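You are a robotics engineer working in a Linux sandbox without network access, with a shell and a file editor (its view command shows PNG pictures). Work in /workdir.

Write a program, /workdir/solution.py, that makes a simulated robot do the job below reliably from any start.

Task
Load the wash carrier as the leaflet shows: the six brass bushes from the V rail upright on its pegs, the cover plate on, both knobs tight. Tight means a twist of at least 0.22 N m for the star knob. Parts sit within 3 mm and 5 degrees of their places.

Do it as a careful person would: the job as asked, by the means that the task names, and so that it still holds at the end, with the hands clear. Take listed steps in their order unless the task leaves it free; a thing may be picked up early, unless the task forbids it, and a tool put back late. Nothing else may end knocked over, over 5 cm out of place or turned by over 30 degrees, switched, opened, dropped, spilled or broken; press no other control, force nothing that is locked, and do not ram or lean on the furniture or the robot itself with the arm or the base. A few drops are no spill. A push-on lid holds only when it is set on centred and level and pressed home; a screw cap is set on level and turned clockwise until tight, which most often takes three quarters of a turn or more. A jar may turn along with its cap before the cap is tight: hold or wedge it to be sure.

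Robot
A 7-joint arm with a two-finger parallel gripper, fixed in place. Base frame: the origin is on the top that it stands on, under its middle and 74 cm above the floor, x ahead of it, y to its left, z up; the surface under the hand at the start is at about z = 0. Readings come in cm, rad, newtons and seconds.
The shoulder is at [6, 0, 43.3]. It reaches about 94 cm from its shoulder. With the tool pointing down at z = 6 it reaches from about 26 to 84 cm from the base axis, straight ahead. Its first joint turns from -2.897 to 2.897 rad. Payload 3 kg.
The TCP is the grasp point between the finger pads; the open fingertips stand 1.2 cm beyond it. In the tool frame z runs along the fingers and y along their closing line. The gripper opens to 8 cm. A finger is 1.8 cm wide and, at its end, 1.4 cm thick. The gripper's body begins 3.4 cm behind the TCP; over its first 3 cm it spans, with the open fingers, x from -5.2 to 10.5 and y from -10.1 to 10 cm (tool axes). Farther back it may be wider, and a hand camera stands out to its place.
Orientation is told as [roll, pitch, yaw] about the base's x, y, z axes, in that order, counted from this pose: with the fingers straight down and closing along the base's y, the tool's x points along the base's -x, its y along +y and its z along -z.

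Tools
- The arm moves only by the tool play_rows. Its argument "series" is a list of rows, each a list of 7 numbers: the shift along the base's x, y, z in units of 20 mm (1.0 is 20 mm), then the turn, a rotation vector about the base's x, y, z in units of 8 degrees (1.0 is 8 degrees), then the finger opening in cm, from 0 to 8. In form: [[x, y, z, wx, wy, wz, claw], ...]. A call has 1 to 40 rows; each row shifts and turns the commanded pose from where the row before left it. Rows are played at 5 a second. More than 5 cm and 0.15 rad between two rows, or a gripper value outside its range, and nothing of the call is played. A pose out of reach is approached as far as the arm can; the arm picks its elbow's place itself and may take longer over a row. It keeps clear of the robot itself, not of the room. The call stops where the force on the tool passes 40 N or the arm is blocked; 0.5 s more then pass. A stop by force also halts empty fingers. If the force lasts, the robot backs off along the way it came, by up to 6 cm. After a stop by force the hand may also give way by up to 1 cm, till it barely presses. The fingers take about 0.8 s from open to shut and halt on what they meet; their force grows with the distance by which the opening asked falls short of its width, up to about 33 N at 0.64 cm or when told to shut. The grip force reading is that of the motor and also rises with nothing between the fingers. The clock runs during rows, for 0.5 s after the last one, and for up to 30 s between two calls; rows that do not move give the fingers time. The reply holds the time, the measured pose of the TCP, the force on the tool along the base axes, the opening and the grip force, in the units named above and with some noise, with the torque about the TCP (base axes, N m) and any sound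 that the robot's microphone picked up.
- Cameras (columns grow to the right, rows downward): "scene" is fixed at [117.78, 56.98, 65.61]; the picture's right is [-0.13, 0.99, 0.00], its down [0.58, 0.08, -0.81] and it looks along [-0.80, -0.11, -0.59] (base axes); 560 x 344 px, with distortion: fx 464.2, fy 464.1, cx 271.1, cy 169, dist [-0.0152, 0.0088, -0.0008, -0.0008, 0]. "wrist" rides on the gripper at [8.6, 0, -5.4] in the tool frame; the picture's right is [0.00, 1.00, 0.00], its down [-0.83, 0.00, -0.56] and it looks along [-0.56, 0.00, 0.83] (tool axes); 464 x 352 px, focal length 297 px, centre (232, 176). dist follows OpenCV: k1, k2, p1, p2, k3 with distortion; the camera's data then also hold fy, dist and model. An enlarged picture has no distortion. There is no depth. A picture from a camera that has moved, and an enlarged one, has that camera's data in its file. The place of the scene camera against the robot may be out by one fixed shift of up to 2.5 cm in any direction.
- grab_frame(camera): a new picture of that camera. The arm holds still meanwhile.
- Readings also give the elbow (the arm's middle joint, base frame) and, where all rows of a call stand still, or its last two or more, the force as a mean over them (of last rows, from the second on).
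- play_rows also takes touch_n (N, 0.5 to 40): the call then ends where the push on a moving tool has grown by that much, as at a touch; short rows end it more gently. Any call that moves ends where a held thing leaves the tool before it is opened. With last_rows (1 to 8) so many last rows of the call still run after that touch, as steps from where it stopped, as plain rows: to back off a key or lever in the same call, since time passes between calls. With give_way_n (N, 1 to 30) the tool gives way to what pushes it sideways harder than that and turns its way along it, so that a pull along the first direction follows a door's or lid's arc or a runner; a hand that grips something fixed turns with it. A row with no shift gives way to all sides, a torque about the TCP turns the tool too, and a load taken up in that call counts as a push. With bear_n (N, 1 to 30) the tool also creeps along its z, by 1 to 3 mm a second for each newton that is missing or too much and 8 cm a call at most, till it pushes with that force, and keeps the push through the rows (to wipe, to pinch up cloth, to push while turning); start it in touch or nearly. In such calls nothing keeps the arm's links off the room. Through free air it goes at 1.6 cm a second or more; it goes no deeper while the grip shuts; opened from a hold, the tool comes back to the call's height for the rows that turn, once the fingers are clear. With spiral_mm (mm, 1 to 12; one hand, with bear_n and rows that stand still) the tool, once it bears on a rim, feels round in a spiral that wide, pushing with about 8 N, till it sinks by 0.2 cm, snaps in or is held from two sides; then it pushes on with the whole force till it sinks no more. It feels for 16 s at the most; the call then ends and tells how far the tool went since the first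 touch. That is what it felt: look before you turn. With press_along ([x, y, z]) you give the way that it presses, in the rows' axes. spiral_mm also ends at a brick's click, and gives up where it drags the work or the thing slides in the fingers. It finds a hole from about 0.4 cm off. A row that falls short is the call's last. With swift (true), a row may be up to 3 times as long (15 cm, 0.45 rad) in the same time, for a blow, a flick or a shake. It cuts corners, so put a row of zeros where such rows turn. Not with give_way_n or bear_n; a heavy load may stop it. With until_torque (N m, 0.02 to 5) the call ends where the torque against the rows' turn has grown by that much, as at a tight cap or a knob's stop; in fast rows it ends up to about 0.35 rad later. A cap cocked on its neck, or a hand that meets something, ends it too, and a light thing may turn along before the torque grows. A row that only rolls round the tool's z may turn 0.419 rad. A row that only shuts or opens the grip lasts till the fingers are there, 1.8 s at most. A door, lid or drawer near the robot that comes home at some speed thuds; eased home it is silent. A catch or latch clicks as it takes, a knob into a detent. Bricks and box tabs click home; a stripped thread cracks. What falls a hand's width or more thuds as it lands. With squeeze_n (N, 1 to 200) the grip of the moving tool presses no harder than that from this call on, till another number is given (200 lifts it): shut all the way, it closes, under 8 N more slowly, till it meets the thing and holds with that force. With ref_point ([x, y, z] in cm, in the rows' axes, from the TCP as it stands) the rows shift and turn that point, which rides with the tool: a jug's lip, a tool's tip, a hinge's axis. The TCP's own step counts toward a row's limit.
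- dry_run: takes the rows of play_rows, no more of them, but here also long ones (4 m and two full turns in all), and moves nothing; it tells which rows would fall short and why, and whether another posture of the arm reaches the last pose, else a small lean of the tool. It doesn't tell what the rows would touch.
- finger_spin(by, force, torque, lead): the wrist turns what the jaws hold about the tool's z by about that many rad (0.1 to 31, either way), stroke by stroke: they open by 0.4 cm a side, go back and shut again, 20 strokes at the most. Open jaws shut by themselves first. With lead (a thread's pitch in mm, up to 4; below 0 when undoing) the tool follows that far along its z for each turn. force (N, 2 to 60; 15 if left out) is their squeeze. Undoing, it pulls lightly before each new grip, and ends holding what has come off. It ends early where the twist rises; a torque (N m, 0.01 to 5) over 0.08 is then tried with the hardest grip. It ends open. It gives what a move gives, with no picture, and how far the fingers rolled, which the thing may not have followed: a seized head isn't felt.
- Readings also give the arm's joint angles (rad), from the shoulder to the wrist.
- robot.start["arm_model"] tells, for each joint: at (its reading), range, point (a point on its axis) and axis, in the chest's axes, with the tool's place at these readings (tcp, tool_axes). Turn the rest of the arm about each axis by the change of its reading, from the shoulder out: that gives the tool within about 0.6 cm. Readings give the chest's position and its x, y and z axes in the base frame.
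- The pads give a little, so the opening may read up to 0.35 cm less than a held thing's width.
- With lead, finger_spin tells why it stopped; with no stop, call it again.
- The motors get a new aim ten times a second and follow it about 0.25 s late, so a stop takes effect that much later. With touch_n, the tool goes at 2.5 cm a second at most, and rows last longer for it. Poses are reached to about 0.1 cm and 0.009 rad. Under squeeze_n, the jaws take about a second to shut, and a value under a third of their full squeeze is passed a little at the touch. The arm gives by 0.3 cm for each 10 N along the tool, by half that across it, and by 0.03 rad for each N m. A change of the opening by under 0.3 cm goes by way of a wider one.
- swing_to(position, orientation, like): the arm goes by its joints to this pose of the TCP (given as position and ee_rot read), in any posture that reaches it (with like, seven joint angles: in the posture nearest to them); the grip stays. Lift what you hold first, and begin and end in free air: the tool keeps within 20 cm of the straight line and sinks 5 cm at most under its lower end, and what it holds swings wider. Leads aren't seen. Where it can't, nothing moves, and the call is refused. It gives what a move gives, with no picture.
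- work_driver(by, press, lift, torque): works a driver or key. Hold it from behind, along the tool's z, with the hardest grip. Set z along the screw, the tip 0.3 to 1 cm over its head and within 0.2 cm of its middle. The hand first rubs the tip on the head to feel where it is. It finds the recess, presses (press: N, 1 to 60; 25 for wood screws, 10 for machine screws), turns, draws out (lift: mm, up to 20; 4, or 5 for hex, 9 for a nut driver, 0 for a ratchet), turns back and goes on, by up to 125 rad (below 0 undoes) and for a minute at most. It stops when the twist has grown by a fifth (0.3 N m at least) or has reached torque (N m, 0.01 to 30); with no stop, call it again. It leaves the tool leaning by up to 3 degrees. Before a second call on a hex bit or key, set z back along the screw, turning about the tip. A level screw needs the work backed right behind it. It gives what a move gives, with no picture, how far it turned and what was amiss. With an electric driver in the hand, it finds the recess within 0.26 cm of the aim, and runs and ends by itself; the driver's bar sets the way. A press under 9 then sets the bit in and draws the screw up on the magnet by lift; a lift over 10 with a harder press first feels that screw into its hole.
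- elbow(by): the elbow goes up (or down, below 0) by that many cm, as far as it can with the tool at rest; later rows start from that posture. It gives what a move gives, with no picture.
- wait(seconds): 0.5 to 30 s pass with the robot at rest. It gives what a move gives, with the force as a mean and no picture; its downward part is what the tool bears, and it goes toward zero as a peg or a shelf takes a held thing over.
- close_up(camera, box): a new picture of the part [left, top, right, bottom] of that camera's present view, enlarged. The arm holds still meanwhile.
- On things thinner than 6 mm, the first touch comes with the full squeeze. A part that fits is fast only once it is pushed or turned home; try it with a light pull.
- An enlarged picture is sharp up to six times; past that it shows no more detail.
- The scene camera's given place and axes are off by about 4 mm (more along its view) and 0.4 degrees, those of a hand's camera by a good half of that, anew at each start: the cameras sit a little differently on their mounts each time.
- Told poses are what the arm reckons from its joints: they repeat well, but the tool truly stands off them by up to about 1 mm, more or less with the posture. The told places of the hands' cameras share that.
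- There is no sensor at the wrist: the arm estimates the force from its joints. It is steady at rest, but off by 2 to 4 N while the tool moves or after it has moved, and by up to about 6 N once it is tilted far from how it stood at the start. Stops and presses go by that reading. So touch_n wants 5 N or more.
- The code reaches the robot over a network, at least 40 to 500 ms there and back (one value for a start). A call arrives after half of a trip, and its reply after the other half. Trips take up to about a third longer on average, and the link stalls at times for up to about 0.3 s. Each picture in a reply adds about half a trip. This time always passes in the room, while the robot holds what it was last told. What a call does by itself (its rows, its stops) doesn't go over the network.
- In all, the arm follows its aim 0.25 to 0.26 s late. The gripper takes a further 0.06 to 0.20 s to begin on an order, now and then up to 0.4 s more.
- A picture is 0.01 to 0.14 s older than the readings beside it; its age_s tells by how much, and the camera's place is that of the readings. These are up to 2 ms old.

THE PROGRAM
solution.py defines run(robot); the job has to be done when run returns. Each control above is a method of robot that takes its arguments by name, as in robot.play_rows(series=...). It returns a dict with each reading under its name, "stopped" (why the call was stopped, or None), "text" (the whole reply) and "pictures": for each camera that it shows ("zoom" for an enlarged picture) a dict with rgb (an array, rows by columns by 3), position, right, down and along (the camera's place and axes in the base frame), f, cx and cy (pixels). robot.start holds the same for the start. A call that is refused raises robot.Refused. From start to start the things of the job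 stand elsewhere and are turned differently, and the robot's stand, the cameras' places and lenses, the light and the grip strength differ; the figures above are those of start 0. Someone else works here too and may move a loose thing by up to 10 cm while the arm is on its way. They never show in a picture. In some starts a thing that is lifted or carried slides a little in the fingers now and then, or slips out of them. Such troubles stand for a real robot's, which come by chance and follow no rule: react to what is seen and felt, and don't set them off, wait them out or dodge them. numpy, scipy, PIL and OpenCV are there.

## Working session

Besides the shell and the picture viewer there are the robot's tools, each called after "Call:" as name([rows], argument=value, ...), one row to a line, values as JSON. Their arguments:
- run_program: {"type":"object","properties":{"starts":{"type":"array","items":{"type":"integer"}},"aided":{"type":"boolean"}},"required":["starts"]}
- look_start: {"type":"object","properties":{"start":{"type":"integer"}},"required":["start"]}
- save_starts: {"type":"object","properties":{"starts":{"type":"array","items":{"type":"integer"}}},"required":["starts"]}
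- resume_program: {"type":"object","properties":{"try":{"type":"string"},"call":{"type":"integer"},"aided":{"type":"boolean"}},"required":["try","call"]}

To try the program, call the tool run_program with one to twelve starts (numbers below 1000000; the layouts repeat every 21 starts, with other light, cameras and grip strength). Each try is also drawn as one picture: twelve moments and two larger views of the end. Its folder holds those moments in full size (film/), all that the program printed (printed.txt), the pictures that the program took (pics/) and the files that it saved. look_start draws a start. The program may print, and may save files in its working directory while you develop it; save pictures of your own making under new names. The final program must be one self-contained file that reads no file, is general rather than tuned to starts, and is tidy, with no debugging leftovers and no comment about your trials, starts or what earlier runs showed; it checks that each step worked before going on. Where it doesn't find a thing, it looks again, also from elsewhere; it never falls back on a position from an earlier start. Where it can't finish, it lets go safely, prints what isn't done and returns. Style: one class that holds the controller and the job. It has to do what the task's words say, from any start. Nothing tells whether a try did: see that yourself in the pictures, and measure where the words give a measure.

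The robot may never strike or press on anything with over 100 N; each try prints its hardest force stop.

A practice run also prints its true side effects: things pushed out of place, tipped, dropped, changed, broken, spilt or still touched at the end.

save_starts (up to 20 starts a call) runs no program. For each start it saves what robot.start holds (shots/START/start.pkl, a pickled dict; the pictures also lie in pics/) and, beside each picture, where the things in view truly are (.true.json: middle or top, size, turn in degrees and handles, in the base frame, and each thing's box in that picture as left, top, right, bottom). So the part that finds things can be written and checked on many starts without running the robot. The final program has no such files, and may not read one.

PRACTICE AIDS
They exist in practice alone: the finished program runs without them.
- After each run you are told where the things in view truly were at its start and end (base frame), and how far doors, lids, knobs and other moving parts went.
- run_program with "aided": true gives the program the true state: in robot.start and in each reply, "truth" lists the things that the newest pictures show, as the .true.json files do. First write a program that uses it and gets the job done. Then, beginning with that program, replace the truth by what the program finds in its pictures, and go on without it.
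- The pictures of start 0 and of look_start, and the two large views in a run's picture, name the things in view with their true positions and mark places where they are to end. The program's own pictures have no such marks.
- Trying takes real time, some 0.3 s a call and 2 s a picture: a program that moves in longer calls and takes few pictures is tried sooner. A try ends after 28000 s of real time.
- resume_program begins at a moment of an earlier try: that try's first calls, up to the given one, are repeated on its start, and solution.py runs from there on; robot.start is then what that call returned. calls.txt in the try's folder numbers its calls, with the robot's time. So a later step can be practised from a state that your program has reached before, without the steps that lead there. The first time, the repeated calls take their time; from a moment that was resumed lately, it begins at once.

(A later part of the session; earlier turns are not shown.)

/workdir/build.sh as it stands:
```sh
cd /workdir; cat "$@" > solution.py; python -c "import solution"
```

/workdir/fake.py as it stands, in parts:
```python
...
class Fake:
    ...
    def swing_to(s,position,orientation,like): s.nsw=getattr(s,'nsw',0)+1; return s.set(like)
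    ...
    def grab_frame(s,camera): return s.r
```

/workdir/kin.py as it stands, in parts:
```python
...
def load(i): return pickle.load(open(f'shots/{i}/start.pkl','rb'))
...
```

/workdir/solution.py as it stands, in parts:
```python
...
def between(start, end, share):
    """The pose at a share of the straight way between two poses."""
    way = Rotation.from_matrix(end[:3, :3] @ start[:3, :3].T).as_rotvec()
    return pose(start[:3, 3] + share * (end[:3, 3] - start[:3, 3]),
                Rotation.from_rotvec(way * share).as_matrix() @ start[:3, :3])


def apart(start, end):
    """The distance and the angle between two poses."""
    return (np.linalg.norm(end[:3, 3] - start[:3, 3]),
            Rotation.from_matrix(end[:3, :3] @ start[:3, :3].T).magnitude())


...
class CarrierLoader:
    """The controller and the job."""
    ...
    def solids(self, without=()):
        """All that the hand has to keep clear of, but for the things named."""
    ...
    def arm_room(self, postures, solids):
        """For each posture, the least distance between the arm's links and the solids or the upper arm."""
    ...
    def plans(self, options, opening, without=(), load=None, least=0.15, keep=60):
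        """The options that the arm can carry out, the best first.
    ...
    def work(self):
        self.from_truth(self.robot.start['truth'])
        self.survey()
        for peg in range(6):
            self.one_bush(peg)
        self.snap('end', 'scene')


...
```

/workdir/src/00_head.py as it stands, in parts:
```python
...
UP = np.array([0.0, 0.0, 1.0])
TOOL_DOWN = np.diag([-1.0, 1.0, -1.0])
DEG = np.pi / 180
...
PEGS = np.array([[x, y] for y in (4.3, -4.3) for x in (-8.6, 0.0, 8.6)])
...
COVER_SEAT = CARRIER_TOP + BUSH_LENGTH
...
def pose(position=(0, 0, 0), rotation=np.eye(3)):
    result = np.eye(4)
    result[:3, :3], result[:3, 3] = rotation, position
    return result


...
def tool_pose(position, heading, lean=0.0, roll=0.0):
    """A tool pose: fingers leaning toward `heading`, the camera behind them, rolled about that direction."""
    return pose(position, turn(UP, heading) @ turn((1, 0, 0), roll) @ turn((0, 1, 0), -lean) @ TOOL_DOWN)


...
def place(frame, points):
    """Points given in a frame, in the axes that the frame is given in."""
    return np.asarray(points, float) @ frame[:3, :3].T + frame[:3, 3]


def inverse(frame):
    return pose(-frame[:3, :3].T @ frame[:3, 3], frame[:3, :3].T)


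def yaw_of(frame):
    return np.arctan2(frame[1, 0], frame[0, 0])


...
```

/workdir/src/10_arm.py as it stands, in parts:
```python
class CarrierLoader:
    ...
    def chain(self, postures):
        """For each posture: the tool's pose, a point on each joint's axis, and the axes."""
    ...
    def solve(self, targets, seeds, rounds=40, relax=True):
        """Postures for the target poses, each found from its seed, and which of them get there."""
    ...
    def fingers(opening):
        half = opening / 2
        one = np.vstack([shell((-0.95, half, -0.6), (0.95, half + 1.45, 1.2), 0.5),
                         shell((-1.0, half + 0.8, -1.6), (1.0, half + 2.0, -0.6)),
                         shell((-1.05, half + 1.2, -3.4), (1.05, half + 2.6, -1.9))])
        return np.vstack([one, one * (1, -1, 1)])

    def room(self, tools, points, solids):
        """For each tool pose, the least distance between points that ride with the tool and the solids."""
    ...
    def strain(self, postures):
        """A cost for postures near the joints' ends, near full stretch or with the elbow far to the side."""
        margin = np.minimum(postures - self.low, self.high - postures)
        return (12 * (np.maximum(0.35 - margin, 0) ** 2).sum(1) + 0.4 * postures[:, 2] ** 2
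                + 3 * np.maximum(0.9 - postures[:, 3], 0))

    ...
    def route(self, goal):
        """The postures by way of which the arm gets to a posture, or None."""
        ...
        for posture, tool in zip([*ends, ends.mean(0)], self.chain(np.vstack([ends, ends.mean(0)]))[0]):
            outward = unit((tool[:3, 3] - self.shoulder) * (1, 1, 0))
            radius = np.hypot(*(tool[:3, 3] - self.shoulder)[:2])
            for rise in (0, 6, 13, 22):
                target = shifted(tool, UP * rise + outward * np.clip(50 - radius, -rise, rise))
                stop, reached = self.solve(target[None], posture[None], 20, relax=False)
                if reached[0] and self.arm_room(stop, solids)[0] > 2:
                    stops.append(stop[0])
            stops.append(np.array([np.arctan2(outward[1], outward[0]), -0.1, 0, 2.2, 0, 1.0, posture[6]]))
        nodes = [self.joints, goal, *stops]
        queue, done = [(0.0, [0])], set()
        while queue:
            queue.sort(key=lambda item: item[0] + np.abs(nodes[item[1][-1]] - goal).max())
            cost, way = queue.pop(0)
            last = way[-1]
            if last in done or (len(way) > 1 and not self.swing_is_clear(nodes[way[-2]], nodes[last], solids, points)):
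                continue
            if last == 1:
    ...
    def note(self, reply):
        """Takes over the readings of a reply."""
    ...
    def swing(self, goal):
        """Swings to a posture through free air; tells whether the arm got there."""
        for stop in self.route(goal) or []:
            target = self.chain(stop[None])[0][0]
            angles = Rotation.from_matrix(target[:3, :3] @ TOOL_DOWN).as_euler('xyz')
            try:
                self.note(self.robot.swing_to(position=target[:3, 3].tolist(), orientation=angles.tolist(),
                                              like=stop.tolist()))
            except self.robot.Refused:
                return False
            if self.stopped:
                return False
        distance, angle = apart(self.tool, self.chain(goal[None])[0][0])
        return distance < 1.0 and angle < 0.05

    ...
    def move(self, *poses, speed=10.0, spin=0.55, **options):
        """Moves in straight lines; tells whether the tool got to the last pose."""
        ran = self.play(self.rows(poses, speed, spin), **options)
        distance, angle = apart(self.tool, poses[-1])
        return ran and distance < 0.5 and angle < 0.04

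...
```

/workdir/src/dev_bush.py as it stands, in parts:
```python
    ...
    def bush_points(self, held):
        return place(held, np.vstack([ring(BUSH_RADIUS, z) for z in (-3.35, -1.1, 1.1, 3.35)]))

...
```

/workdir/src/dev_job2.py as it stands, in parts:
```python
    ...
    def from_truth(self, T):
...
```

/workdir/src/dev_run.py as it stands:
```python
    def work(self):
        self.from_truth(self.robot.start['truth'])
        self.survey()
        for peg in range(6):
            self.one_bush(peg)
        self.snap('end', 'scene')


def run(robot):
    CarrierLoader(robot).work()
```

```bash
cd /workdir && cat > tmp/t2.py <<'EOF'
import sys,traceback; sys.path.insert(0,'.')
import solution as S, fake, numpy as np
i=int(sys.argv[1]); f=fake.Fake(i,S); m=S.CarrierLoader(f); f.m=m
m.say=lambda w:None; m.T=f.start["truth"]; m.snap=lambda *a,**k:m.latest["wrist"]
og=m.go
def go(plans,**k):
    r=og(plans,**k)
    if r is None: print('go failed',len(plans),np.round(m.joints,2),[np.round(p['posture'],2) for p in plans[:3]], m.tool[:3,3], m.arm_room(m.joints[None],m.solids()))
    return r
m.go=go
try: m.work()
except Exception: print(traceback.format_exc()[-400:])
EOF
python tmp/t2.py 1
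```

```text
go failed 6 [-1.83  0.36  0.55  2.56  2.53 -0.33 -0.73] [array([-1.06,  0.41,  0.  ,  2.25, -0.  ,  0.48, -0.22]), array([-1.06,  0.41,  0.  ,  2.25, -0.  ,  0.48,  0.56]), array([-1.06,  0.41, -0.  ,  2.25, -0.  ,  0.48, -2.58])] [  9.89 -28.33  15.5 ] [12.47170258]
Traceback (most recent call last):
  File "/workdir/tmp/t2.py", line 11, in <module>
    try: m.work()
         ~~~~~~^^
  File "/workdir/solution.py", line 811, in work
    self.one_bush(peg)
    ~~~~~~~~~~~~~^^^^^
  File "/workdir/solution.py", line 801, in one_bush
    end = plan['poses'][1]
          ~~~~^^^^^^^^^
TypeError: 'NoneType' object is not subscriptable
```

```bash
cd /workdir && python - <<'EOF'
s=open('src/10_arm.py').read()
s=s.replace('''        """A cost for postures near the joints' ends, near full stretch or with the elbow far to the side."""''','''        """A cost for postures near the joints' ends or full stretch, with the elbow aside or the wrist turned over."""''')
s=s.replace('''                + 3 * np.maximum(0.9 - postures[:, 3], 0))''','''                + 3 * np.maximum(0.9 - postures[:, 3], 0) + 5 * np.maximum(0.25 - postures[:, 5], 0)
                + 1.5 * np.maximum(np.abs(postures[:, 4]) - 1.6, 0))''')
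s=s.replace('''            stops.append(np.array([np.arctan2(outward[1], outward[0]), -0.1, 0, 2.2, 0, 1.0, posture[6]]))
''','''            bearing = np.arctan2(outward[1], outward[0])
            twist = np.clip(posture[4] + posture[6], self.low[6] + 0.2, self.high[6] - 0.2)
            stops += [np.array([bearing, -0.1, 0, 2.2, *wrist])
                      for wrist in ((0, 1.0, posture[6]), (0, 0.3, twist), posture[4:] * (1, 0.3, 1))]
''')
open('src/10_arm.py','w').write(s)
EOF
sh build.sh src/00_head.py src/10_arm.py src/20_vision.py src/dev_job2.py src/dev_bush.py src/dev_run.py; python tmp/t2.py 1;  python tmp/t2.py 5
```

```text
(no output)
```

Call:
run_program(starts=[0,1,15,19], aided=true)

```text
start 0: the program crashed; ended at 62 s after 41 calls; force stops 0; side effects: wc bush5 is still touched; picture: runs/007_start0/film.png
truly, at the start (base frame, cm): wash carrier middle [42.3, 37.1, 5.2], turned 31.0 degrees; brass bush middle [9.9, 31.1, 5.9], turned 135.0 degrees; brass bush middle [15.3, 36.5, 5.9], turned 135.0 degrees; brass bush middle [20.6, 41.9, 5.9], turned 135.0 degrees; brass bush middle [26.0, 47.2, 5.9], turned 135.0 degrees; brass bush middle [31.4, 52.6, 5.9], turned 135.0 degrees; brass bush middle [36.8, 58.0, 5.9], turned 135.0 degrees; blue cover plate middle [55.2, 67.1, 2.2], turned 129.0 degrees; star knob middle [27.8, 18.0, 1.1], turned 103.0 degrees; star knob middle [21.0, 23.1, 1.1], turned 85.0 degrees; leaflet middle [6.6, 54.9, 13.3], turned 45.0 degrees
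truly, at the end (base frame, cm): wash carrier middle [42.3, 37.1, 5.2], turned 31.0 degrees; brass bush middle [9.9, 31.1, 5.9], turned 135.0 degrees; brass bush middle [15.3, 36.5, 5.9], turned 135.0 degrees; brass bush middle [20.6, 41.9, 5.9], turned 135.0 degrees; brass bush middle [26.0, 47.2, 5.9], turned 135.0 degrees; brass bush middle [31.4, 52.6, 5.9], turned 135.0 degrees; brass bush middle [25.3, 12.9, 13.3], turned 131.0 degrees; blue cover plate middle [55.2, 67.1, 2.2], turned 129.0 degrees; star knob middle [27.8, 18.0, 1.1], turned 103.0 degrees; star knob middle [21.0, 23.1, 1.1], turned 85.0 degrees
50.3 touch stopped in row 6: the force on the tool changed by as much as was asked; the commanded pose now lies on the row's line, 
Traceback (most recent call last):
  File "solution.py", line 820, in run
    CarrierLoader(robot).work()
    ~~~~~~~~~~~~~~~~~~~~~~~~~^^
  File "solution.py", line 815, in work
    self.one_bush(peg)
    ~~~~~~~~~~~~~^^^^^
  File "solution.py", line 805, in one_bush
    end = plan['poses'][1]
          ~~~~^^^^^^^^^
TypeError: 'NoneType' object is not subscriptable

start 1: the program ran to its end; ended at 283 s after 185 calls; force stops 0; side effects: none; picture: runs/007_start1/film.png
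truly, at the start (base frame, cm): wash carrier middle [23.4, -43.7, 5.2], turned -48.0 degrees; brass bush middle [24.0, -17.0, 5.9], turned 45.0 degrees; brass bush middle [29.4, -22.3, 5.9], turned 45.0 degrees; brass bush middle [34.8, -27.7, 5.9], turned 45.0 degrees; brass bush middle [40.2, -33.1, 5.9], turned 45.0 degrees; brass bush middle [45.5, -38.5, 5.9], turned 45.0 degrees; brass bush middle [50.9, -43.8, 5.9], turned 45.0 degrees; blue cover plate middle [49.0, -66.7, 2.2], turned -53.0 degrees; star knob middle [27.2, -11.6, 1.1], turned 55.0 degrees; star knob middle [9.6, -21.7, 1.1], turned -121.0 degrees
truly, at the end (base frame, cm): wash carrier middle [23.4, -43.7, 5.2], turned -48.0 degrees; brass bush middle [25.9, -52.9, 4.8], turned 177.0 degrees; brass bush middle [20.1, -46.6, 4.8], turned 177.0 degrees; brass bush middle [14.5, -40.2, 4.8], turned -138.0 degrees; brass bush middle [32.4, -47.2, 4.8], turned -93.0 degrees; brass bush middle [26.6, -40.9, 4.8], turned -93.0 degrees; brass bush middle [20.7, -34.5, 4.8], turned -138.0 degrees; blue cover plate middle [49.0, -66.7, 2.2], turned -53.0 degrees; star knob middle [27.2, -11.6, 1.1], turned 55.0 degrees; star knob middle [9.6, -21.7, 1.1], turned -121.0 degrees
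214.6 touch stopped in row 6: the force on the tool changed by as much as was asked; the commanded pose now lies on the row's line,

start 15: the program ran to its end; ended at 325 s after 190 calls; force stops 4, the hardest at 40 N; side effects: none; picture: runs/007_start15/film.png
truly, at the start (base frame, cm): wash carrier middle [55.0, -1.1, 5.2], turned 171.0 degrees; brass bush middle [29.0, 15.0, 5.9], turned 90.0 degrees; brass bush middle [36.6, 15.0, 5.9], turned 90.0 degrees; brass bush middle [44.2, 15.0, 5.9], turned 90.0 degrees; brass bush middle [51.8, 15.0, 5.9], turned 90.0 degrees; brass bush middle [59.4, 15.0, 5.9], turned 90.0 degrees; brass bush middle [67.0, 15.0, 5.9], turned 90.0 degrees; blue cover plate middle [90.8, 8.7, 2.2], turned -151.0 degrees; star knob middle [29.9, -4.4, 1.1], turned -76.0 degrees; star knob middle [19.1, -0.8, 1.1], turned -96.0 degrees; leaflet middle [46.3, 31.8, 13.3], turned 5.0 degrees
truly, at the end (base frame, cm): wash carrier middle [55.0, -1.1, 5.2], turned 171.0 degrees; brass bush middle [69.3, 24.4, 2.7], turned 91.0 degrees; brass bush middle [78.9, 18.0, 2.7], turned 2.0 degrees; brass bush middle [77.5, 30.0, 2.7], turned 18.0 degrees; brass bush middle [77.2, 36.0, 3.4], turned 91.0 degrees; brass bush middle [55.7, 3.1, 4.8], turned 126.0 degrees; brass bush middle [47.2, 4.5, 4.8], turned 171.0 degrees; blue cover plate middle [90.8, 8.7, 2.2], turned -151.0 degrees; star knob middle [19.1, -0.8, 1.1], turned -96.0 degrees; leaflet middle [45.0, 33.3, 13.3], turned 9.0 degrees
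50.1 touch stopped in row 6: the force on the tool changed by as much as was asked; the commanded pose now lies on the row's line, 
150.2 touch stopped in row 5: the force on the tool changed by as much as was asked; the commanded pose now lies on the row's line, 
195.9 near stopped in row 7: the force on the tool passed its limit at 40 N (the readings are from after the stop); the commanded p
206.4 shut stopped in row 1: the force on the tool passed its limit at 40 N (the readings are from after the stop); the commanded p
247.5 near stopped in row 7: the force on the tool passed its limit at 40 N (the readings are from after the stop); the commanded p
249.0 touch stopped in row 4: the force on the tool changed by as much as was asked; the commanded pose now lies on the row's line, 
253.8 again stopped in row 10: the force on the tool passed its limit at 40 N (the readings are from after the stop); the commanded 
299.8 touch stopped in row 5: the force on the tool changed by as much as was asked; the commanded pose now lies on the row's line, 
308.0 up stopped in row 5: the held thing left the tool; the commanded pose is now the measured one

start 19: the program crashed; ended at 65 s after 40 calls; force stops 0; side effects: wc bush5 is still touched; picture: runs/007_start19/film.png
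truly, at the start (base frame, cm): wash carrier middle [44.9, -1.8, 5.2], turned -163.0 degrees; brass bush middle [29.0, 15.0, 5.9], turned 90.0 degrees; brass bush middle [36.6, 15.0, 5.9], turned 90.0 degrees; brass bush middle [44.2, 15.0, 5.9], turned 90.0 degrees; brass bush middle [51.8, 15.0, 5.9], turned 90.0 degrees; brass bush middle [59.4, 15.0, 5.9], turned 90.0 degrees; brass bush middle [67.0, 15.0, 5.9], turned 90.0 degrees; blue cover plate middle [89.9, 2.1, 2.2], turned 156.0 degrees; star knob middle [41.8, 21.1, 1.1], turned -162.0 degrees; star knob middle [16.4, 10.0, 1.1], turned 16.0 degrees; leaflet middle [51.4, 37.9, 13.3], turned -10.0 degrees; work gloves middle [6.2, 39.1, 1.3], turned 8.0 degrees
truly, at the end (base frame, cm): wash carrier middle [44.9, -1.8, 5.2], turned -163.0 degrees; brass bush middle [36.6, 15.0, 5.9], turned 90.0 degrees; brass bush middle [44.2, 15.0, 5.9], turned 90.0 degrees; brass bush middle [51.8, 15.0, 5.9], turned 90.0 degrees; brass bush middle [59.4, 15.0, 5.9], turned 90.0 degrees; brass bush middle [57.9, -3.7, 21.9], turned -48.0 degrees; blue cover plate middle [89.9, 2.1, 2.2], turned 156.0 degrees; star knob middle [16.4, 10.0, 1.1], turned 16.0 degrees; leaflet middle [51.4, 37.9, 13.3], turned -10.0 degrees
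Traceback (most recent call last):
  File "solution.py", line 820, in run
    CarrierLoader(robot).work()
    ~~~~~~~~~~~~~~~~~~~~~~~~~^^
  File "solution.py", line 815, in work
    self.one_bush(peg)
    ~~~~~~~~~~~~~^^^^^
  File "solution.py", line 805, in one_bush
    end = plan['poses'][1]
          ~~~~^^^^^^^^^
TypeError: 'NoneType' object is not subscriptable
```

```bash
cd /workdir && tail -6 runs/007_start0/calls.txt | cut -c1-260; echo; tail -5 runs/007_start19/calls.txt | cut -c1-260; echo; grep -E "^(stage|pick)|truth|touch|again|shut|lift|up:" runs/007_start15/log.txt | sed -n '21,42p' | cut -c1-230
```

```text
28 51.5 s play_rows
29 54.4 s play_rows
30 54.7 s grab_frame
31 56.7 s play_rows
32 59.4 s play_rows
33 62.2 s grab_frame

30 55.6 s grab_frame
31 57.6 s play_rows
32 59.9 s play_rows
33 62.8 s swing_to
34 64.7 s grab_frame

   truth stood [([36.6, 15.0, 5.9], 90.0, 90), ([44.2, 15.0, 5.9], 90.0, 90), ([51.8, 15.0, 5.9], 90.0, 90), ([77.1, 22.9, 3.4], 90.0, 0), ([47.2, 4.5, 4.8], 171.0, 0)]
 108.9 shut: p=[76.99, 22.98, 5.21] rot=[0.002, -0.005, -1.567] f=[1.5, -0.7, 0.6] m=[-0.07, -0.04, -0.12] gap=5.29 g=21.4 
 111.1 up: p=[76.97, 22.98, 15.49] rot=[-0.003, 0.0, -1.567] f=[-1.5, -2.0, -7.5] m=[0.16, -0.32, -0.2] gap=5.29 g=21.0 
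   truth done [([36.6, 15.0, 5.9], 90.0, 90), ([44.2, 15.0, 5.9], 90.0, 90), ([51.8, 15.0, 5.9], 90.0, 90), ([55.7, 3.1, 4.8], 126.0, 0), ([47.2, 4.5, 4.8], 171.0, 0)]
pick 0.138474702835083 ['30 7 1.5 1.2', '26 7 1.5 1.7']
 135.5 shut: p=[53.6, 15.11, 6.44] rot=[0.134, -0.518, 3.075] f=[-0.5, -0.4, 0.2] m=[-0.03, -0.06, -0.07] gap=5.36 g=21.1 
 137.7 lift: p=[53.63, 14.96, 15.43] rot=[0.143, -0.515, 3.07] f=[0.0, -1.5, -5.9] m=[0.1, -0.07, -0.3] gap=5.29 g=19.5 
   truth lift [([29.0, 15.0, 5.9], 90.0, 90), ([36.6, 15.0, 5.9], 90.0, 90), ([44.2, 15.0, 5.9], 90.0, 90), ([52.0, 14.7, 14.0], -15.0, 66), ([55.7, 3.1, 4.8], 126.0, 0), ([47.2, 4.5, 4.8], 171.0, 0)]
stage 0.23222947120666504 12 ['[29.  8.] 270 1.4 3.3', '[31.  4.] 247 0.7 4.8', '[-13. -24.] 292 2.3 5.8']
   truth above [([44.2, 15.0, 5.9], 90.0, 90), ([77.0, 24.0, 12.9], 90.0, 22), ([55.7, 3.1, 4.8], 126.0, 0), ([47.2, 4.5, 4.8], 171.0, 0)]
 150.2 touch: p=[76.86, 22.52, 6.07] rot=[-0.005, 1.049, -1.578] f=[0.3, -0.9, -5.9] m=[0.08, -0.07, -0.03] gap=5.29 g=18.9 stopped in row 5: the force on the tool changed by as much as was aske
 154.5 again: p=[77.14, 22.92, 5.51] rot=[0.0, 0.0, -1.576] f=[-0.7, -0.3, -0.3] m=[-0.08, -0.14, -0.16] gap=7.5 g=0.0 
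   truth stood [([44.2, 15.0, 5.9], 90.0, 90), ([77.0, 26.1, 3.4], 90.0, 0), ([55.7, 3.1, 4.8], 126.0, 0), ([47.2, 4.5, 4.8], 171.0, 0)]
 156.7 shut: p=[77.12, 22.92, 5.5] rot=[0.0, 0.0, -1.576] f=[-0.5, -3.2, 1.8] m=[-0.12, -0.16, -0.12] gap=0.0 g=15.7 
 158.8 up: p=[76.94, 22.94, 15.5] rot=[0.002, 0.002, -1.567] f=[-0.8, -3.2, 1.2] m=[0.18, -0.14, -0.2] gap=0.0 g=15.4 
   truth done [([44.2, 15.0, 5.9], 90.0, 90), ([77.3, 26.5, 3.4], 94.0, 0), ([55.7, 3.1, 4.8], 126.0, 0), ([47.2, 4.5, 4.8], 171.0, 0)]
pick 0.1324918270111084 ['30 7 1.1 1.6', '26 7 1.1 1.8']
 182.9 shut: p=[45.92, 15.09, 6.42] rot=[0.143, -0.518, 3.07] f=[2.3, 0.9, -1.1] m=[0.19, 0.05, -0.12] gap=5.36 g=21.2 
 185.1 lift: p=[46.02, 14.99, 15.46] rot=[0.14, -0.518, 3.071] f=[-1.1, -3.1, -6.6] m=[0.12, -0.15, -0.31] gap=5.29 g=19.2 
   truth lift [([29.0, 15.0, 5.9], 90.0, 90), ([36.6, 15.0, 5.9], 90.0, 90), ([44.4, 14.8, 14.2], -18.0, 70), ([77.3, 26.5, 3.4], 94.0, 0), ([55.7, 3.1, 4.8], 126.0, 0), ([47.2, 4.5, 4.8], 171.0, 0)]
stage 0.3912196159362793 12 ['[29.  8.] 270 1.3 3.6', '[31.  4.] 247 0.6 5.0', '[-13. -24.] 292 2.3 5.8']
   truth above [([77.0, 23.6, 13.2], 90.0, 17), ([77.3, 26.5, 3.4], 94.0, 0), ([55.7, 3.1, 4.8], 126.0, 0), ([47.2, 4.5, 4.8], 171.0, 0)]
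```

View /workdir/runs/007_start15/film.png

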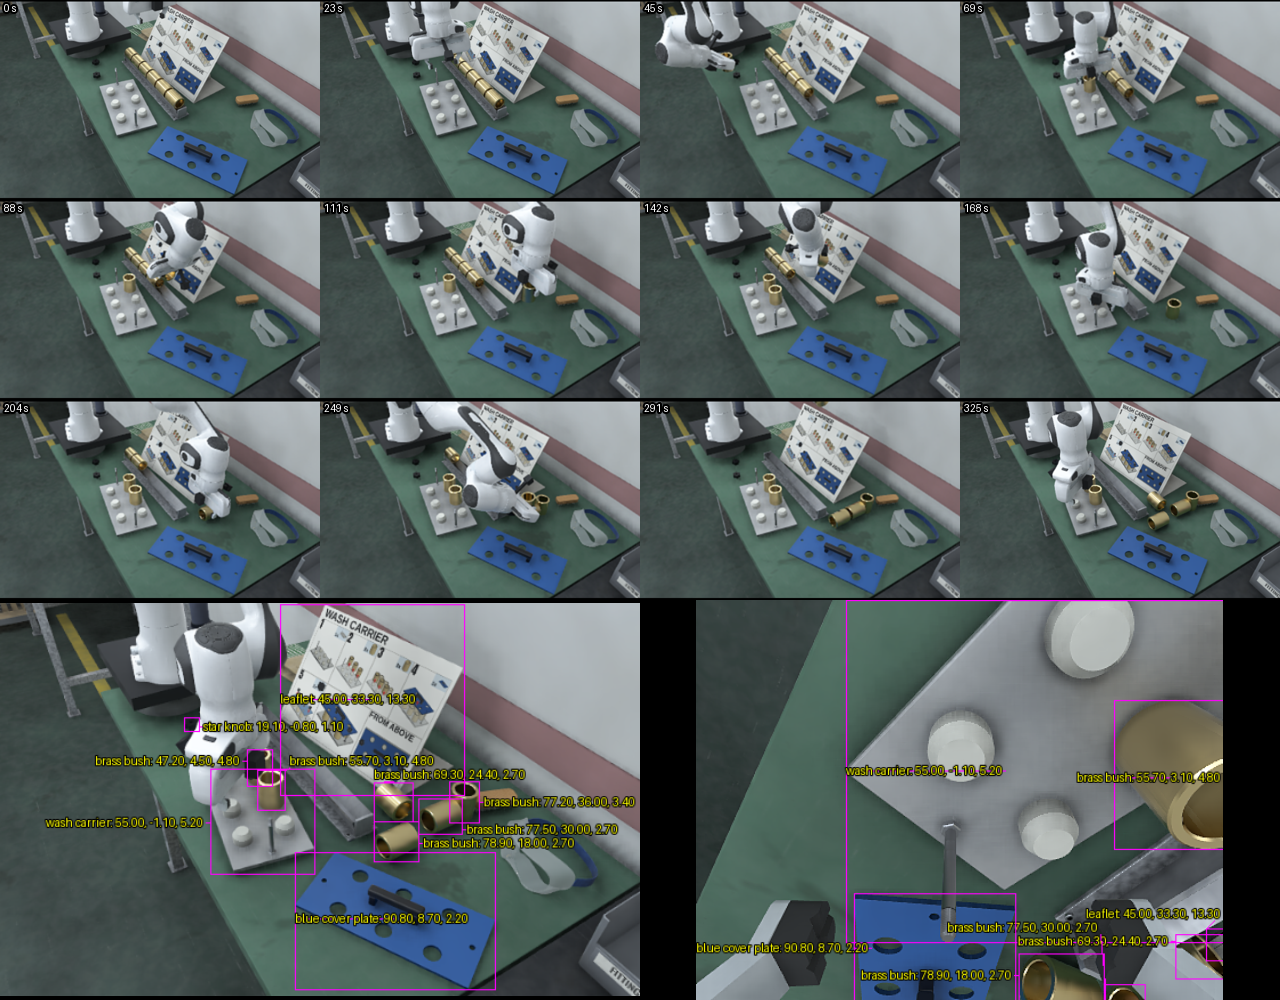

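```bash
cd /workdir && python - <<'EOF'
import re,ast
for s in (0,1,15,19):
    L=open(f'runs/007_start{s}/log.txt').read().split('\n')
    print('start',s)
    for i,l in enumerate(L):
        if ' lift: ' in l:
            g=re.search(r'g=([\d.]+)',l)[1]; p=re.search(r'p=(\[.*?\]) rot=(\[.*?\])',l)
            b=[t for t in ast.literal_eval(L[i+1].split('lift ')[1]) if t[0][2]>9]
            a=[t for m in L[i+2:i+7] if 'truth above' in m for t in ast.literal_eval(m.split('above ')[1]) if t[0][2]>9]
            print('  ',L[i-4][:40],'| g',g,p[1],b,'above',[t[2] for t in a])
EOF
grep -E "stage|over peg|up:" runs/007_start0/log.txt runs/007_start19/log.txt | cut -c1-220; tail -3 runs/007_start19/log.txt | cut -c1-200
```

```text
start 0
   [ 0.98  1.1   0.05  1.01  0.17  1.52 -3. | g 32.6 [38.04, 59.27, 15.4] [([36.7, 58.1, 14.8], 72.0, 86)] above [4]
start 1
   [-0.83  1.01  0.09  1.18 -0.07  1.48 -3. | g 22.9 [52.19, -45.15, 15.36] [([50.9, -43.9, 14.9], -15.0, 90)] above [1]
   [-0.75  0.76 -0.03  1.64  0.02  1.26 -3. | g 23.3 [46.87, -39.75, 15.37] [([45.6, -38.5, 14.9], 47.0, 90)] above [0]
   [-0.92  0.58  0.15  1.98 -0.09  1.11 -3. | g 23.5 [41.45, -34.32, 15.39] [([40.2, -33.1, 15.0], -16.0, 90)] above [1]
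   [-0.85  0.42  0.07  2.27 -0.03  0.97 -3. | g 22.8 [36.04, -29.01, 15.31] [([34.8, -27.7, 14.8], -94.0, 90)] above [0]
   [-0.73  0.28 -0.03  2.53  0.02  0.85 -3. | g 23.1 [30.54, -23.69, 15.44] [([29.2, -22.4, 15.0], 48.0, 90)] above [1]
   [-0.76  0.15 -0.01  2.77  0.02  0.74 -3. | g 23.3 [25.19, -18.31, 15.36] [([23.9, -17.0, 15.0], -174.0, 90)] above [0]
start 15
   [ 0.16  1.    0.06  1.2   0.05  1.46 -2. | g 20.7 [68.85, 14.89, 15.39] [([67.0, 14.8, 14.9], 3.0, 90)] above [1]
   [ 0.22  0.76  0.01  1.65  0.11  1.25 -2. | g 20.4 [61.19, 15.02, 15.31] [([59.5, 14.9, 14.9], -145.0, 90)] above [0]
   [ 0.22  0.59  0.07  1.95  0.    1.13 -2. | g 19.5 [53.63, 14.96, 15.43] [([52.0, 14.7, 14.0], -15.0, 66)] above [22]
   [ 0.26  0.44  0.08  2.23  0.04  1.   -2. | g 19.2 [46.02, 14.99, 15.46] [([44.4, 14.8, 14.2], -18.0, 70)] above [17]
   [ 0.37  0.3  -0.    2.5   0.24  0.85 -2. | g 21.0 [38.38, 15.02, 15.33] [([36.6, 15.0, 14.9], 4.0, 89)] above [1]
   [ 0.26  0.17  0.16  2.75  0.43  0.72 -3. | g 19.3 [30.8, 14.94, 15.4] [([29.1, 15.1, 14.3], 18.0, 69)] above [23]
start 19
   [ 0.16  1.    0.06  1.19  0.05  1.46 -2. | g 43.4 [68.79, 14.95, 15.35] [([67.0, 14.9, 14.8], 3.0, 90)] above [0]
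runs/007_start0/log.txt:stage 4.76150918006897 11 ['[ 27. -26.] 315 1.5 4.0', '[27.  8.] 315 0.6 5.3', '[-21. -24.] 315 1.5 6.9']
runs/007_start0/log.txt:  59.4 up: p=[25.47, 12.74, 15.52] rot=[0.0, -0.004, -0.787] f=[-0.6, 1.4, -5.5] m=[-0.31, -0.13, 0.11] gap=5.35 g=33.0 
runs/007_start0/log.txt:  59.4 over peg: p=[25.47, 12.74, 15.52] rot=[0.0, -0.004, -0.787] f=[-0.6, 1.4, -5.5] m=[-0.31, -0.13, 0.11] gap=5.35 g=33.0 
runs/007_start19/log.txt:stage 3.9493443965911865 25 ['[ 21. -24.] 67 2.8 1.2', '[ 25. -24.] 90 2.8 1.4', '[ 21. -20.] 67 2.1 1.5']
runs/007_start19/log.txt:  59.9 up: p=[68.95, -9.02, 15.51] rot=[0.002, -0.002, 1.173] f=[-0.2, 0.9, -5.6] m=[-0.26, -0.2, -0.19] gap=5.3 g=44.0 
runs/007_start19/log.txt:  62.8 over peg: p=[57.18, -3.15, 23.41] rot=[-0.101, 0.489, 2.314] f=[1.7, -1.3, -3.3] m=[0.09, 0.21, -0.01] gap=5.3 g=43.7 
  57.6 shut: p=[68.99, -8.96, 5.12] rot=[0.003, -0.002, 1.181] f=[0.3, 0.5, 1.7] m=[-0.3, 0.12, -0.3] gap=5.3 g=44.1 
  59.9 up: p=[68.95, -9.02, 15.51] rot=[0.002, -0.002, 1.173] f=[-0.2, 0.9, -5.6] m=[-0.26, -0.2, -0.19] gap=5.3 g=44.0 
  62.8 over peg: p=[57.18, -3.15, 23.41] rot=[-0.101, 0.489, 2.314] f=[1.7, -1.3, -3.3] m=[0.09, 0.21, -0.01] gap=5.3 g=43.7 
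```

```bash
cd /workdir && cat > src/dev_res.py <<'EOF'
    def work(self):
        self.from_truth(self.snapT())
        print(np.round(self.joints, 2))
        self.opening = 0.0
        self.load = self.bush_points(inverse(self.tool) @ pose(self.tool[:3, 3] - UP * 2.15))
        target = place(self.carrier, (*PEGS[0], COVER_SEAT - 1.2))
        options = [{'cost': 0, 'poses': [tool_pose(target + UP * 11, yaw_of(self.carrier) + k * np.pi / 4), tool_pose(target, yaw_of(self.carrier) + k * np.pi / 4)]} for k in range(8)]
        plans = self.plans(options, 6.6)
        for p in plans[:3]:
            print('goal', np.round(p['posture'], 2), [np.round(s, 2) for s in self.route(p['posture']) or []])
            if self.swing(p['posture']): break

    def snapT(self):
        import json
        return json.load(open('/workdir/shots/0/pics/000_scene.true.json'))['things']


def run(robot):
    import pickle, os
    print(os.getcwd(), list(robot.start), os.path.exists('/workdir/shots'))
    CarrierLoader(robot).work()
EOF
sed -i 's/except self.robot.Refused:\n/X/' src/10_arm.py; python - <<'EOF'
s=open('/workdir/src/10_arm.py').read()
s=s.replace("except self.robot.Refused:\n","except self.robot.Refused as refusal:\n                print('refused', refusal, np.round(self.joints, 2), np.round(stop, 2))  # DEV\n")
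open('/workdir/src/10_arm.py','w').write(s)
EOF
sh build.sh src/00_head.py src/10_arm.py src/20_vision.py src/dev_job2.py src/dev_bush.py src/dev_res.py
```

```text
(no output)
```

Call:
resume_program(try="007_start0", call=33, aided=true)

```text
start 0: the program crashed; ended at 55 s after 0 calls; force stops 0; side effects: wc bush5 is still touched; picture: runs/008_start0/film.png
truly, at the start (base frame, cm): wash carrier middle [42.3, 37.1, 5.2], turned 31.0 degrees; brass bush middle [9.9, 31.1, 5.9], turned 135.0 degrees; brass bush middle [15.3, 36.5, 5.9], turned 135.0 degrees; brass bush middle [20.6, 41.9, 5.9], turned 135.0 degrees; brass bush middle [26.0, 47.2, 5.9], turned 135.0 degrees; brass bush middle [31.4, 52.6, 5.9], turned 135.0 degrees; brass bush middle [36.8, 58.0, 5.9], turned 135.0 degrees; blue cover plate middle [55.2, 67.1, 2.2], turned 129.0 degrees; star knob middle [27.8, 18.0, 1.1], turned 103.0 degrees; star knob middle [21.0, 23.1, 1.1], turned 85.0 degrees; leaflet middle [6.6, 54.9, 13.3], turned 45.0 degrees
truly, at the end (base frame, cm): wash carrier middle [42.3, 37.1, 5.2], turned 31.0 degrees; brass bush middle [9.9, 31.1, 5.9], turned 135.0 degrees; brass bush middle [15.3, 36.5, 5.9], turned 135.0 degrees; brass bush middle [20.6, 41.9, 5.9], turned 135.0 degrees; brass bush middle [26.0, 47.2, 5.9], turned 135.0 degrees; brass bush middle [31.4, 52.6, 5.9], turned 135.0 degrees; brass bush middle [25.3, 12.9, 13.2], turned 131.0 degrees; blue cover plate middle [55.2, 67.1, 2.2], turned 129.0 degrees; star knob middle [27.8, 18.0, 1.1], turned 103.0 degrees; star knob middle [21.0, 23.1, 1.1], turned 85.0 degrees
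/workdir/runs/008_start0 ['stopped', 'text', 'time', 'position', 'ee_rot', 'wrist_force', 'moment', 'finger_gap', 'grip_force', 'joint angles', 'elbow', 'chest position', 'chest axes', 'taken', 'truth', 'pictures', 'arm_model'] True
Traceback (most recent call last):
  File "solution.py", line 832, in run
    CarrierLoader(robot).work()
    ~~~~~~~~~~~~~^^^^^^^
  File "solution.py", line 167, in __init__
    self.setup_vision(robot.start)
    ~~~~~~~~~~~~~~~~~^^^^^^^^^^^^^
  File "solution.py", line 480, in setup_vision
    self.latest = {camera: self.as_view(start['pictures'][camera], camera) for camera in self.mount}
                                        ~~~~~~~~~~~~~~~~~^^^^^^^^
KeyError: 'scene'
```

```bash
cd /workdir && python - <<'EOF'
s=open('src/dev_res.py').read()
s=s.replace("    print(os.getcwd(), list(robot.start), os.path.exists('/workdir/shots'))\n","    for c in ('scene', 'wrist'): robot.start['pictures'][c] = robot.grab_frame(camera=c)['pictures'][c]\n")
open('src/dev_res.py','w').write(s)
EOF
sh build.sh src/00_head.py src/10_arm.py src/20_vision.py src/dev_job2.py src/dev_bush.py src/dev_res.py
```

```text
(no output)
```

Call:
resume_program(try="007_start0", call=33)

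```text
start 0: the program ran to its end; ended at 59 s after 5 calls; force stops 0; side effects: wc bush5 is still touched; picture: runs/009_start0/film.png
truly, at the start (base frame, cm): wash carrier middle [42.3, 37.1, 5.2], turned 31.0 degrees; brass bush middle [9.9, 31.1, 5.9], turned 135.0 degrees; brass bush middle [15.3, 36.5, 5.9], turned 135.0 degrees; brass bush middle [20.6, 41.9, 5.9], turned 135.0 degrees; brass bush middle [26.0, 47.2, 5.9], turned 135.0 degrees; brass bush middle [31.4, 52.6, 5.9], turned 135.0 degrees; brass bush middle [36.8, 58.0, 5.9], turned 135.0 degrees; blue cover plate middle [55.2, 67.1, 2.2], turned 129.0 degrees; star knob middle [27.8, 18.0, 1.1], turned 103.0 degrees; star knob middle [21.0, 23.1, 1.1], turned 85.0 degrees; leaflet middle [6.6, 54.9, 13.3], turned 45.0 degrees
truly, at the end (base frame, cm): wash carrier middle [42.3, 37.1, 5.2], turned 31.0 degrees; brass bush middle [9.9, 31.1, 5.9], turned 135.0 degrees; brass bush middle [15.3, 36.5, 5.9], turned 135.0 degrees; brass bush middle [20.6, 41.9, 5.9], turned 135.0 degrees; brass bush middle [26.0, 47.2, 5.9], turned 135.0 degrees; brass bush middle [31.4, 52.6, 5.9], turned 135.0 degrees; brass bush middle [25.3, 12.9, 13.2], turned 131.0 degrees; blue cover plate middle [55.2, 67.1, 2.2], turned 129.0 degrees; star knob middle [27.8, 18.0, 1.1], turned 103.0 degrees; star knob middle [21.0, 23.1, 1.1], turned 85.0 degrees
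[ 0.17  0.26  0.63  2.76  2.42 -0.23 -0.87]
goal [ 1.44  0.28 -0.45  2.54  0.34  0.37 -0.63] [array([ 0.73, -0.1 ,  0.  ,  2.2 ,  1.38,  0.02, -0.75]), array([ 1.44,  0.28, -0.45,  2.54,  0.34,  0.37, -0.63])]
refused it found no way there; nothing moved [ 0.17  0.26  0.63  2.76  2.42 -0.23 -0.87] [ 0.73 -0.1   0.    2.2   1.38  0.02 -0.75]
goal [ 1.44  0.28 -0.45  2.54  0.34  0.37 -1.42] [array([ 0.73, -0.1 ,  0.  ,  2.2 ,  1.38,  0.02, -1.14]), array([ 1.44,  0.28, -0.45,  2.54,  0.34,  0.37, -1.42])]
refused it found no way there; nothing moved [ 0.17  0.26  0.63  2.76  2.42 -0.23 -0.87] [ 0.73 -0.1   0.    2.2   1.38  0.02 -1.14]
goal [ 1.44  0.28 -0.45  2.54  0.34  0.37  0.15] [array([ 0.73, -0.1 ,  0.  ,  2.2 ,  1.38,  0.02, -0.36]), array([ 1.44,  0.28, -0.45,  2.54,  0.34,  0.37,  0.15])]
refused it found no way there; nothing moved [ 0.17  0.26  0.63  2.76  2.42 -0.23 -0.87] [ 0.73 -0.1   0.    2.2   1.38  0.02 -0.36]
```

```bash
cd /workdir && cat > src/dev_res.py <<'EOF'
    def work(self):
        import pickle
        rng = np.random.default_rng(int(abs(self.robot.start['position'][0]) * 100))
        self.from_truth(self.robot.start['truth'])
        self.move(pose(self.tool[:3, 3] * (1, 1, 0) + UP * 42, self.tool[:3, :3]), speed=18)
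        out = []
        pts = np.vstack([self.hand_body[::3], self.fingers(8)[::3]])
        while len(out) < 70:
            r, b = rng.uniform(22, 72), rng.uniform(-1.3, -0.1)
            T = tool_pose((6 + r * np.cos(b), r * np.sin(b), rng.uniform(16, 32)), rng.uniform(-np.pi, np.pi), rng.choice([0, 0, 30, -60, -34]) * DEG)
            seeds = self.seeds(T); q, ok = self.solve(np.tile(T, (len(seeds), 1, 1)), seeds)
            q = q[ok]
            if not len(q): continue
            q = q[np.argmin(np.minimum(self.strain(q), 2) + rng.uniform(0, 1.5, len(q)))]
            path = np.linspace(self.joints, q, 40); tools = self.chain(path)[0]
            if self.arm_room(path, self.solids()).min() < 1 or self.room(tools, pts, self.solids()).min() < 3: continue
            q0, t0 = self.joints, self.reply['time']
            try:
                self.note(self.robot.swing_to(position=T[:3, 3].tolist(), orientation=Rotation.from_matrix(T[:3, :3] @ TOOL_DOWN).as_euler('xyz').tolist(), like=q.tolist()))
                out.append((q0, q, self.joints, self.reply['time'] - t0, self.reply['text'][:150], self.stopped))
            except self.robot.Refused as e:
                out.append((q0, q, None, 0, str(e), None))
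        pickle.dump(out, open('sw.pkl', 'wb'))


def run(robot):
    CarrierLoader(robot).work()
EOF
sh build.sh src/00_head.py src/10_arm.py src/20_vision.py src/dev_job2.py src/dev_bush.py src/dev_res.py
```

```text
(no output)
```

Call:
run_program(starts=[12,15,18], aided=true)

```text
start 12: the program ran to its end; ended at 242 s after 71 calls; force stops 0; side effects: none; picture: runs/010_start12/film.png
truly, at the start (base frame, cm): wash carrier middle [51.1, -15.1, 5.2], turned -5.0 degrees; brass bush middle [29.0, 5.0, 5.9], turned 90.0 degrees; brass bush middle [36.6, 5.0, 5.9], turned 90.0 degrees; brass bush middle [44.2, 5.0, 5.9], turned 90.0 degrees; brass bush middle [51.8, 5.0, 5.9], turned 90.0 degrees; brass bush middle [59.4, 5.0, 5.9], turned 90.0 degrees; brass bush middle [67.0, 5.0, 5.9], turned 90.0 degrees; blue cover plate middle [87.2, -6.6, 2.2], turned 104.0 degrees; star knob middle [25.6, -9.2, 1.1], turned -151.0 degrees; star knob middle [17.9, -5.6, 1.1], turned 4.0 degrees; leaflet middle [52.5, 23.5, 13.3], turned -3.0 degrees
truly, at the end (base frame, cm): wash carrier middle [51.1, -15.1, 5.2], turned -5.0 degrees; brass bush middle [29.0, 5.0, 5.9], turned 90.0 degrees; brass bush middle [36.6, 5.0, 5.9], turned 90.0 degrees; brass bush middle [44.2, 5.0, 5.9], turned 90.0 degrees; brass bush middle [51.8, 5.0, 5.9], turned 90.0 degrees; brass bush middle [59.4, 5.0, 5.9], turned 90.0 degrees; brass bush middle [67.0, 5.0, 5.9], turned 90.0 degrees; blue cover plate middle [87.2, -6.6, 2.2], turned 104.0 degrees; star knob middle [25.6, -9.2, 1.1], turned -151.0 degrees; star knob middle [17.9, -5.6, 1.1], turned 4.0 degrees

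start 15: the program ran to its end; ended at 308 s after 71 calls; force stops 0; side effects: none; picture: runs/010_start15/film.png
truly, at the start (base frame, cm): wash carrier middle [55.0, -1.1, 5.2], turned 171.0 degrees; brass bush middle [29.0, 15.0, 5.9], turned 90.0 degrees; brass bush middle [36.6, 15.0, 5.9], turned 90.0 degrees; brass bush middle [44.2, 15.0, 5.9], turned 90.0 degrees; brass bush middle [51.8, 15.0, 5.9], turned 90.0 degrees; brass bush middle [59.4, 15.0, 5.9], turned 90.0 degrees; brass bush middle [67.0, 15.0, 5.9], turned 90.0 degrees; blue cover plate middle [90.8, 8.7, 2.2], turned -151.0 degrees; star knob middle [29.9, -4.4, 1.1], turned -76.0 degrees; star knob middle [19.1, -0.8, 1.1], turned -96.0 degrees; leaflet middle [46.3, 31.8, 13.3], turned 5.0 degrees
truly, at the end (base frame, cm): wash carrier middle [55.0, -1.1, 5.2], turned 171.0 degrees; brass bush middle [29.0, 15.0, 5.9], turned 90.0 degrees; brass bush middle [36.6, 15.0, 5.9], turned 90.0 degrees; brass bush middle [44.2, 15.0, 5.9], turned 90.0 degrees; brass bush middle [51.8, 15.0, 5.9], turned 90.0 degrees; brass bush middle [59.4, 15.0, 5.9], turned 90.0 degrees; brass bush middle [67.0, 15.0, 5.9], turned 90.0 degrees; blue cover plate middle [90.8, 8.7, 2.2], turned -151.0 degrees; star knob middle [29.9, -4.4, 1.1], turned -76.0 degrees; star knob middle [19.1, -0.8, 1.1], turned -96.0 degrees

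start 18: the program ran to its end; ended at 272 s after 71 calls; force stops 0; side effects: none; picture: runs/010_start18/film.png
truly, at the start (base frame, cm): wash carrier middle [46.7, -11.5, 5.2], turned 6.0 degrees; brass bush middle [29.0, 5.0, 5.9], turned 90.0 degrees; brass bush middle [36.6, 5.0, 5.9], turned 90.0 degrees; brass bush middle [44.2, 5.0, 5.9], turned 90.0 degrees; brass bush middle [51.8, 5.0, 5.9], turned 90.0 degrees; brass bush middle [59.4, 5.0, 5.9], turned 90.0 degrees; brass bush middle [67.0, 5.0, 5.9], turned 90.0 degrees; blue cover plate middle [82.9, -12.2, 2.2], turned 21.0 degrees; star knob middle [26.5, -9.4, 1.1], turned 14.0 degrees; star knob middle [23.5, -21.6, 1.1], turned -134.0 degrees; leaflet middle [49.8, 23.4, 13.3], turned -3.0 degrees
truly, at the end (base frame, cm): wash carrier middle [46.7, -11.5, 5.2], turned 6.0 degrees; brass bush middle [29.0, 5.0, 5.9], turned 90.0 degrees; brass bush middle [36.6, 5.0, 5.9], turned 90.0 degrees; brass bush middle [44.2, 5.0, 5.9], turned 90.0 degrees; brass bush middle [51.8, 5.0, 5.9], turned 90.0 degrees; brass bush middle [59.4, 5.0, 5.9], turned 90.0 degrees; brass bush middle [67.0, 5.0, 5.9], turned 90.0 degrees; blue cover plate middle [82.9, -12.2, 2.2], turned 21.0 degrees; star knob middle [26.5, -9.4, 1.1], turned 14.0 degrees; star knob middle [23.5, -21.6, 1.1], turned -134.0 degrees
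```

```bash
cd /workdir && cat > tmp/sw.py <<'EOF'
import sys; sys.path.insert(0,'.')
import solution as S, fake, numpy as np, pickle
from scipy.spatial.transform import Rotation as R
f=fake.Fake(12,S); m=S.CarrierLoader(f)
rows=[]
for s in (12,15,18):
    for q0,q,q1,dt,txt,st in pickle.load(open(f'runs/010_start{s}/sw.pkl','rb')):
        T=m.chain(np.linspace(q0,q,60))[0]; e=T[[0,-1],:3,3]; line=np.linspace(*e,200)
        dev=np.linalg.norm(T[:,None,:3,3]-line,axis=2).min(1).max(); dev2=np.linalg.norm(T[:,:3,3]-np.linspace(*e,60),axis=1).max()
        sink=e[:,2].min()-T[:,2,3].min()
        rd=max(S.apart(T[k],S.between(T[0],T[-1],k/59))[1] for k in range(60))
        tilt=np.arccos(-T[:,2,2]); 
        rows.append((q1 is not None,dev,dev2,sink,rd,tilt.max()-tilt[[0,-1]].max(),np.abs(q-q0).max(),dt,np.abs(q1-q).max() if q1 is not None else 0,q[5],q[4],q0[5]))
rows=np.array(rows); np.set_printoptions(precision=2,suppress=True,linewidth=150)
print('ok dev dev2 sink rotdev tiltx maxdq dt err j6 j5 j6_0'); print(rows[:,0].mean())
ok=rows[:,0]>0
print('refused'); print(rows[~ok][np.argsort(rows[~ok,1])][:22])
print('accepted, largest dev'); print(rows[ok][np.argsort(-rows[ok,1])][:10])
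print('accepted, largest sink'); print(rows[ok][np.argsort(-rows[ok,3])][:5])
print('accepted, largest err'); print(rows[ok][np.argsort(-rows[ok,8])][:8])
r=rows[ok]; x=r[:,7]-np.polyval(np.polyfit(r[:,6],r[:,7],1),r[:,6]); print(np.polyfit(r[:,6],r[:,7],1)); print('slowest'); print(r[np.argsort(-x)][:8])
EOF
python tmp/sw.py
```

```text
ok dev dev2 sink rotdev tiltx maxdq dt err j6 j5 j6_0
0.9857142857142858
refused
[[ 0.    1.75  5.95  0.01  0.39  0.03  2.31  0.    0.   -0.32 -2.47  0.46]
 [ 0.    4.13  5.89  0.    3.12  0.    4.53  0.    0.    0.65 -1.35  0.45]
 [ 0.    4.47  5.1   0.    0.03  0.02  0.97  0.    0.    0.86 -1.4   0.66]]
accepted, largest dev
[[ 1.   47.55 47.68  0.    3.11  0.21  2.61  5.    0.01 -0.42 -2.69  2.03]
 [ 1.   38.09 38.5   0.    3.11  0.21  3.48  6.2   0.02  0.78  0.8  -0.42]
 [ 1.   18.38 19.11  1.54  0.83  0.    2.8   4.7   0.01  1.44 -0.25 -0.3 ]
 [ 1.   18.18 22.94 16.9   0.7   0.69  1.69  5.2   0.01  0.88  0.05  1.38]
 [ 1.   15.13 21.96  0.    0.51  0.42  2.06  3.9   0.1  -0.07  2.49  1.52]
 [ 1.   14.65 14.67  2.12  0.26  0.    1.69  3.4   0.01  0.91 -0.11  1.02]
 [ 1.   14.58 15.01  4.76  0.44  0.    1.82  3.5   0.01  0.15 -0.96  1.19]
 [ 1.   14.39 14.39  0.    0.16  0.1   2.07  4.4   0.13  1.11  1.2   1.95]
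 [ 1.   12.38 17.05  1.15  3.11  0.    3.96  6.2   0.02  0.54 -2.11 -0.54]
 [ 1.   11.07 11.39  0.    3.09  0.08  3.12  5.3   0.01 -0.48 -2.4   0.49]]
accepted, largest sink
[[ 1.   18.18 22.94 16.9   0.7   0.69  1.69  5.2   0.01  0.88  0.05  1.38]
 [ 1.   10.92 11.43  8.83  0.42  0.    2.37  4.2   0.02  0.62 -0.    0.17]
 [ 1.    9.52 10.91  7.59  0.51  0.    2.94  4.7   0.01  0.68  0.35  0.59]
 [ 1.    8.43 11.16  6.85  3.11  0.    3.76  6.    0.05  0.6  -0.01  1.24]
 [ 1.    7.45  7.62  6.67  0.22  0.    1.29  2.9   0.01  0.17  0.77  0.77]]
accepted, largest err
[[ 1.    1.71  1.78  0.    0.    0.    0.53  1.6   0.3   0.24  0.    0.38]
 [ 1.    3.57  3.63  0.29  3.09  0.    4.02  6.4   0.25  1.08  0.2   0.59]
 [ 1.    0.26  0.65  0.    0.34  0.    4.04  6.2   0.22  0.46  1.24  0.58]
 [ 1.    4.96  7.18  0.26  3.1   0.    4.49  7.    0.22  0.49  1.42  0.91]
 [ 1.    1.27  5.07  0.    3.11  0.    2.6   4.5   0.18  0.95  1.52  0.26]
 [ 1.    2.58  2.58  0.    3.13  0.    4.13  6.5   0.14  0.34 -0.    0.8 ]
 [ 1.   14.39 14.39  0.    0.16  0.1   2.07  4.4   0.13  1.11  1.2   1.95]
 [ 1.    5.82  5.83  0.41  0.39  0.    1.86  3.3   0.11  0.22 -1.21  1.46]]
[1.3  1.09]
slowest
[[ 1.   18.18 22.94 16.9   0.7   0.69  1.69  5.2   0.01  0.88  0.05  1.38]
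 [ 1.    3.36  4.09  0.    0.09  0.01  0.86  3.1   0.01  1.88 -0.37  1.21]
 [ 1.    6.46  6.6   0.    0.05  0.05  1.01  3.2   0.06  0.47  0.03  0.86]
 [ 1.    2.98  3.46  0.    0.09  0.    1.04  3.1   0.01  0.57  1.07  0.35]
 [ 1.   11.01 11.61  0.    3.12  0.11  2.73  5.3   0.07  0.73 -0.   -0.06]
 [ 1.    3.66  3.8   0.    0.    0.    0.74  2.7   0.01  0.63 -0.07  0.73]
 [ 1.    5.99  7.35  0.    0.08  0.    1.2   3.3   0.02  0.67 -1.05  1.88]
 [ 1.    3.55  3.75  0.    0.15  0.    1.75  4.    0.01  1.42  0.35  0.62]]/workdir/tmp/sw.py:12: RuntimeWarning: invalid value encountered in arccos
  tilt=np.arccos(-T[:,2,2]);
```

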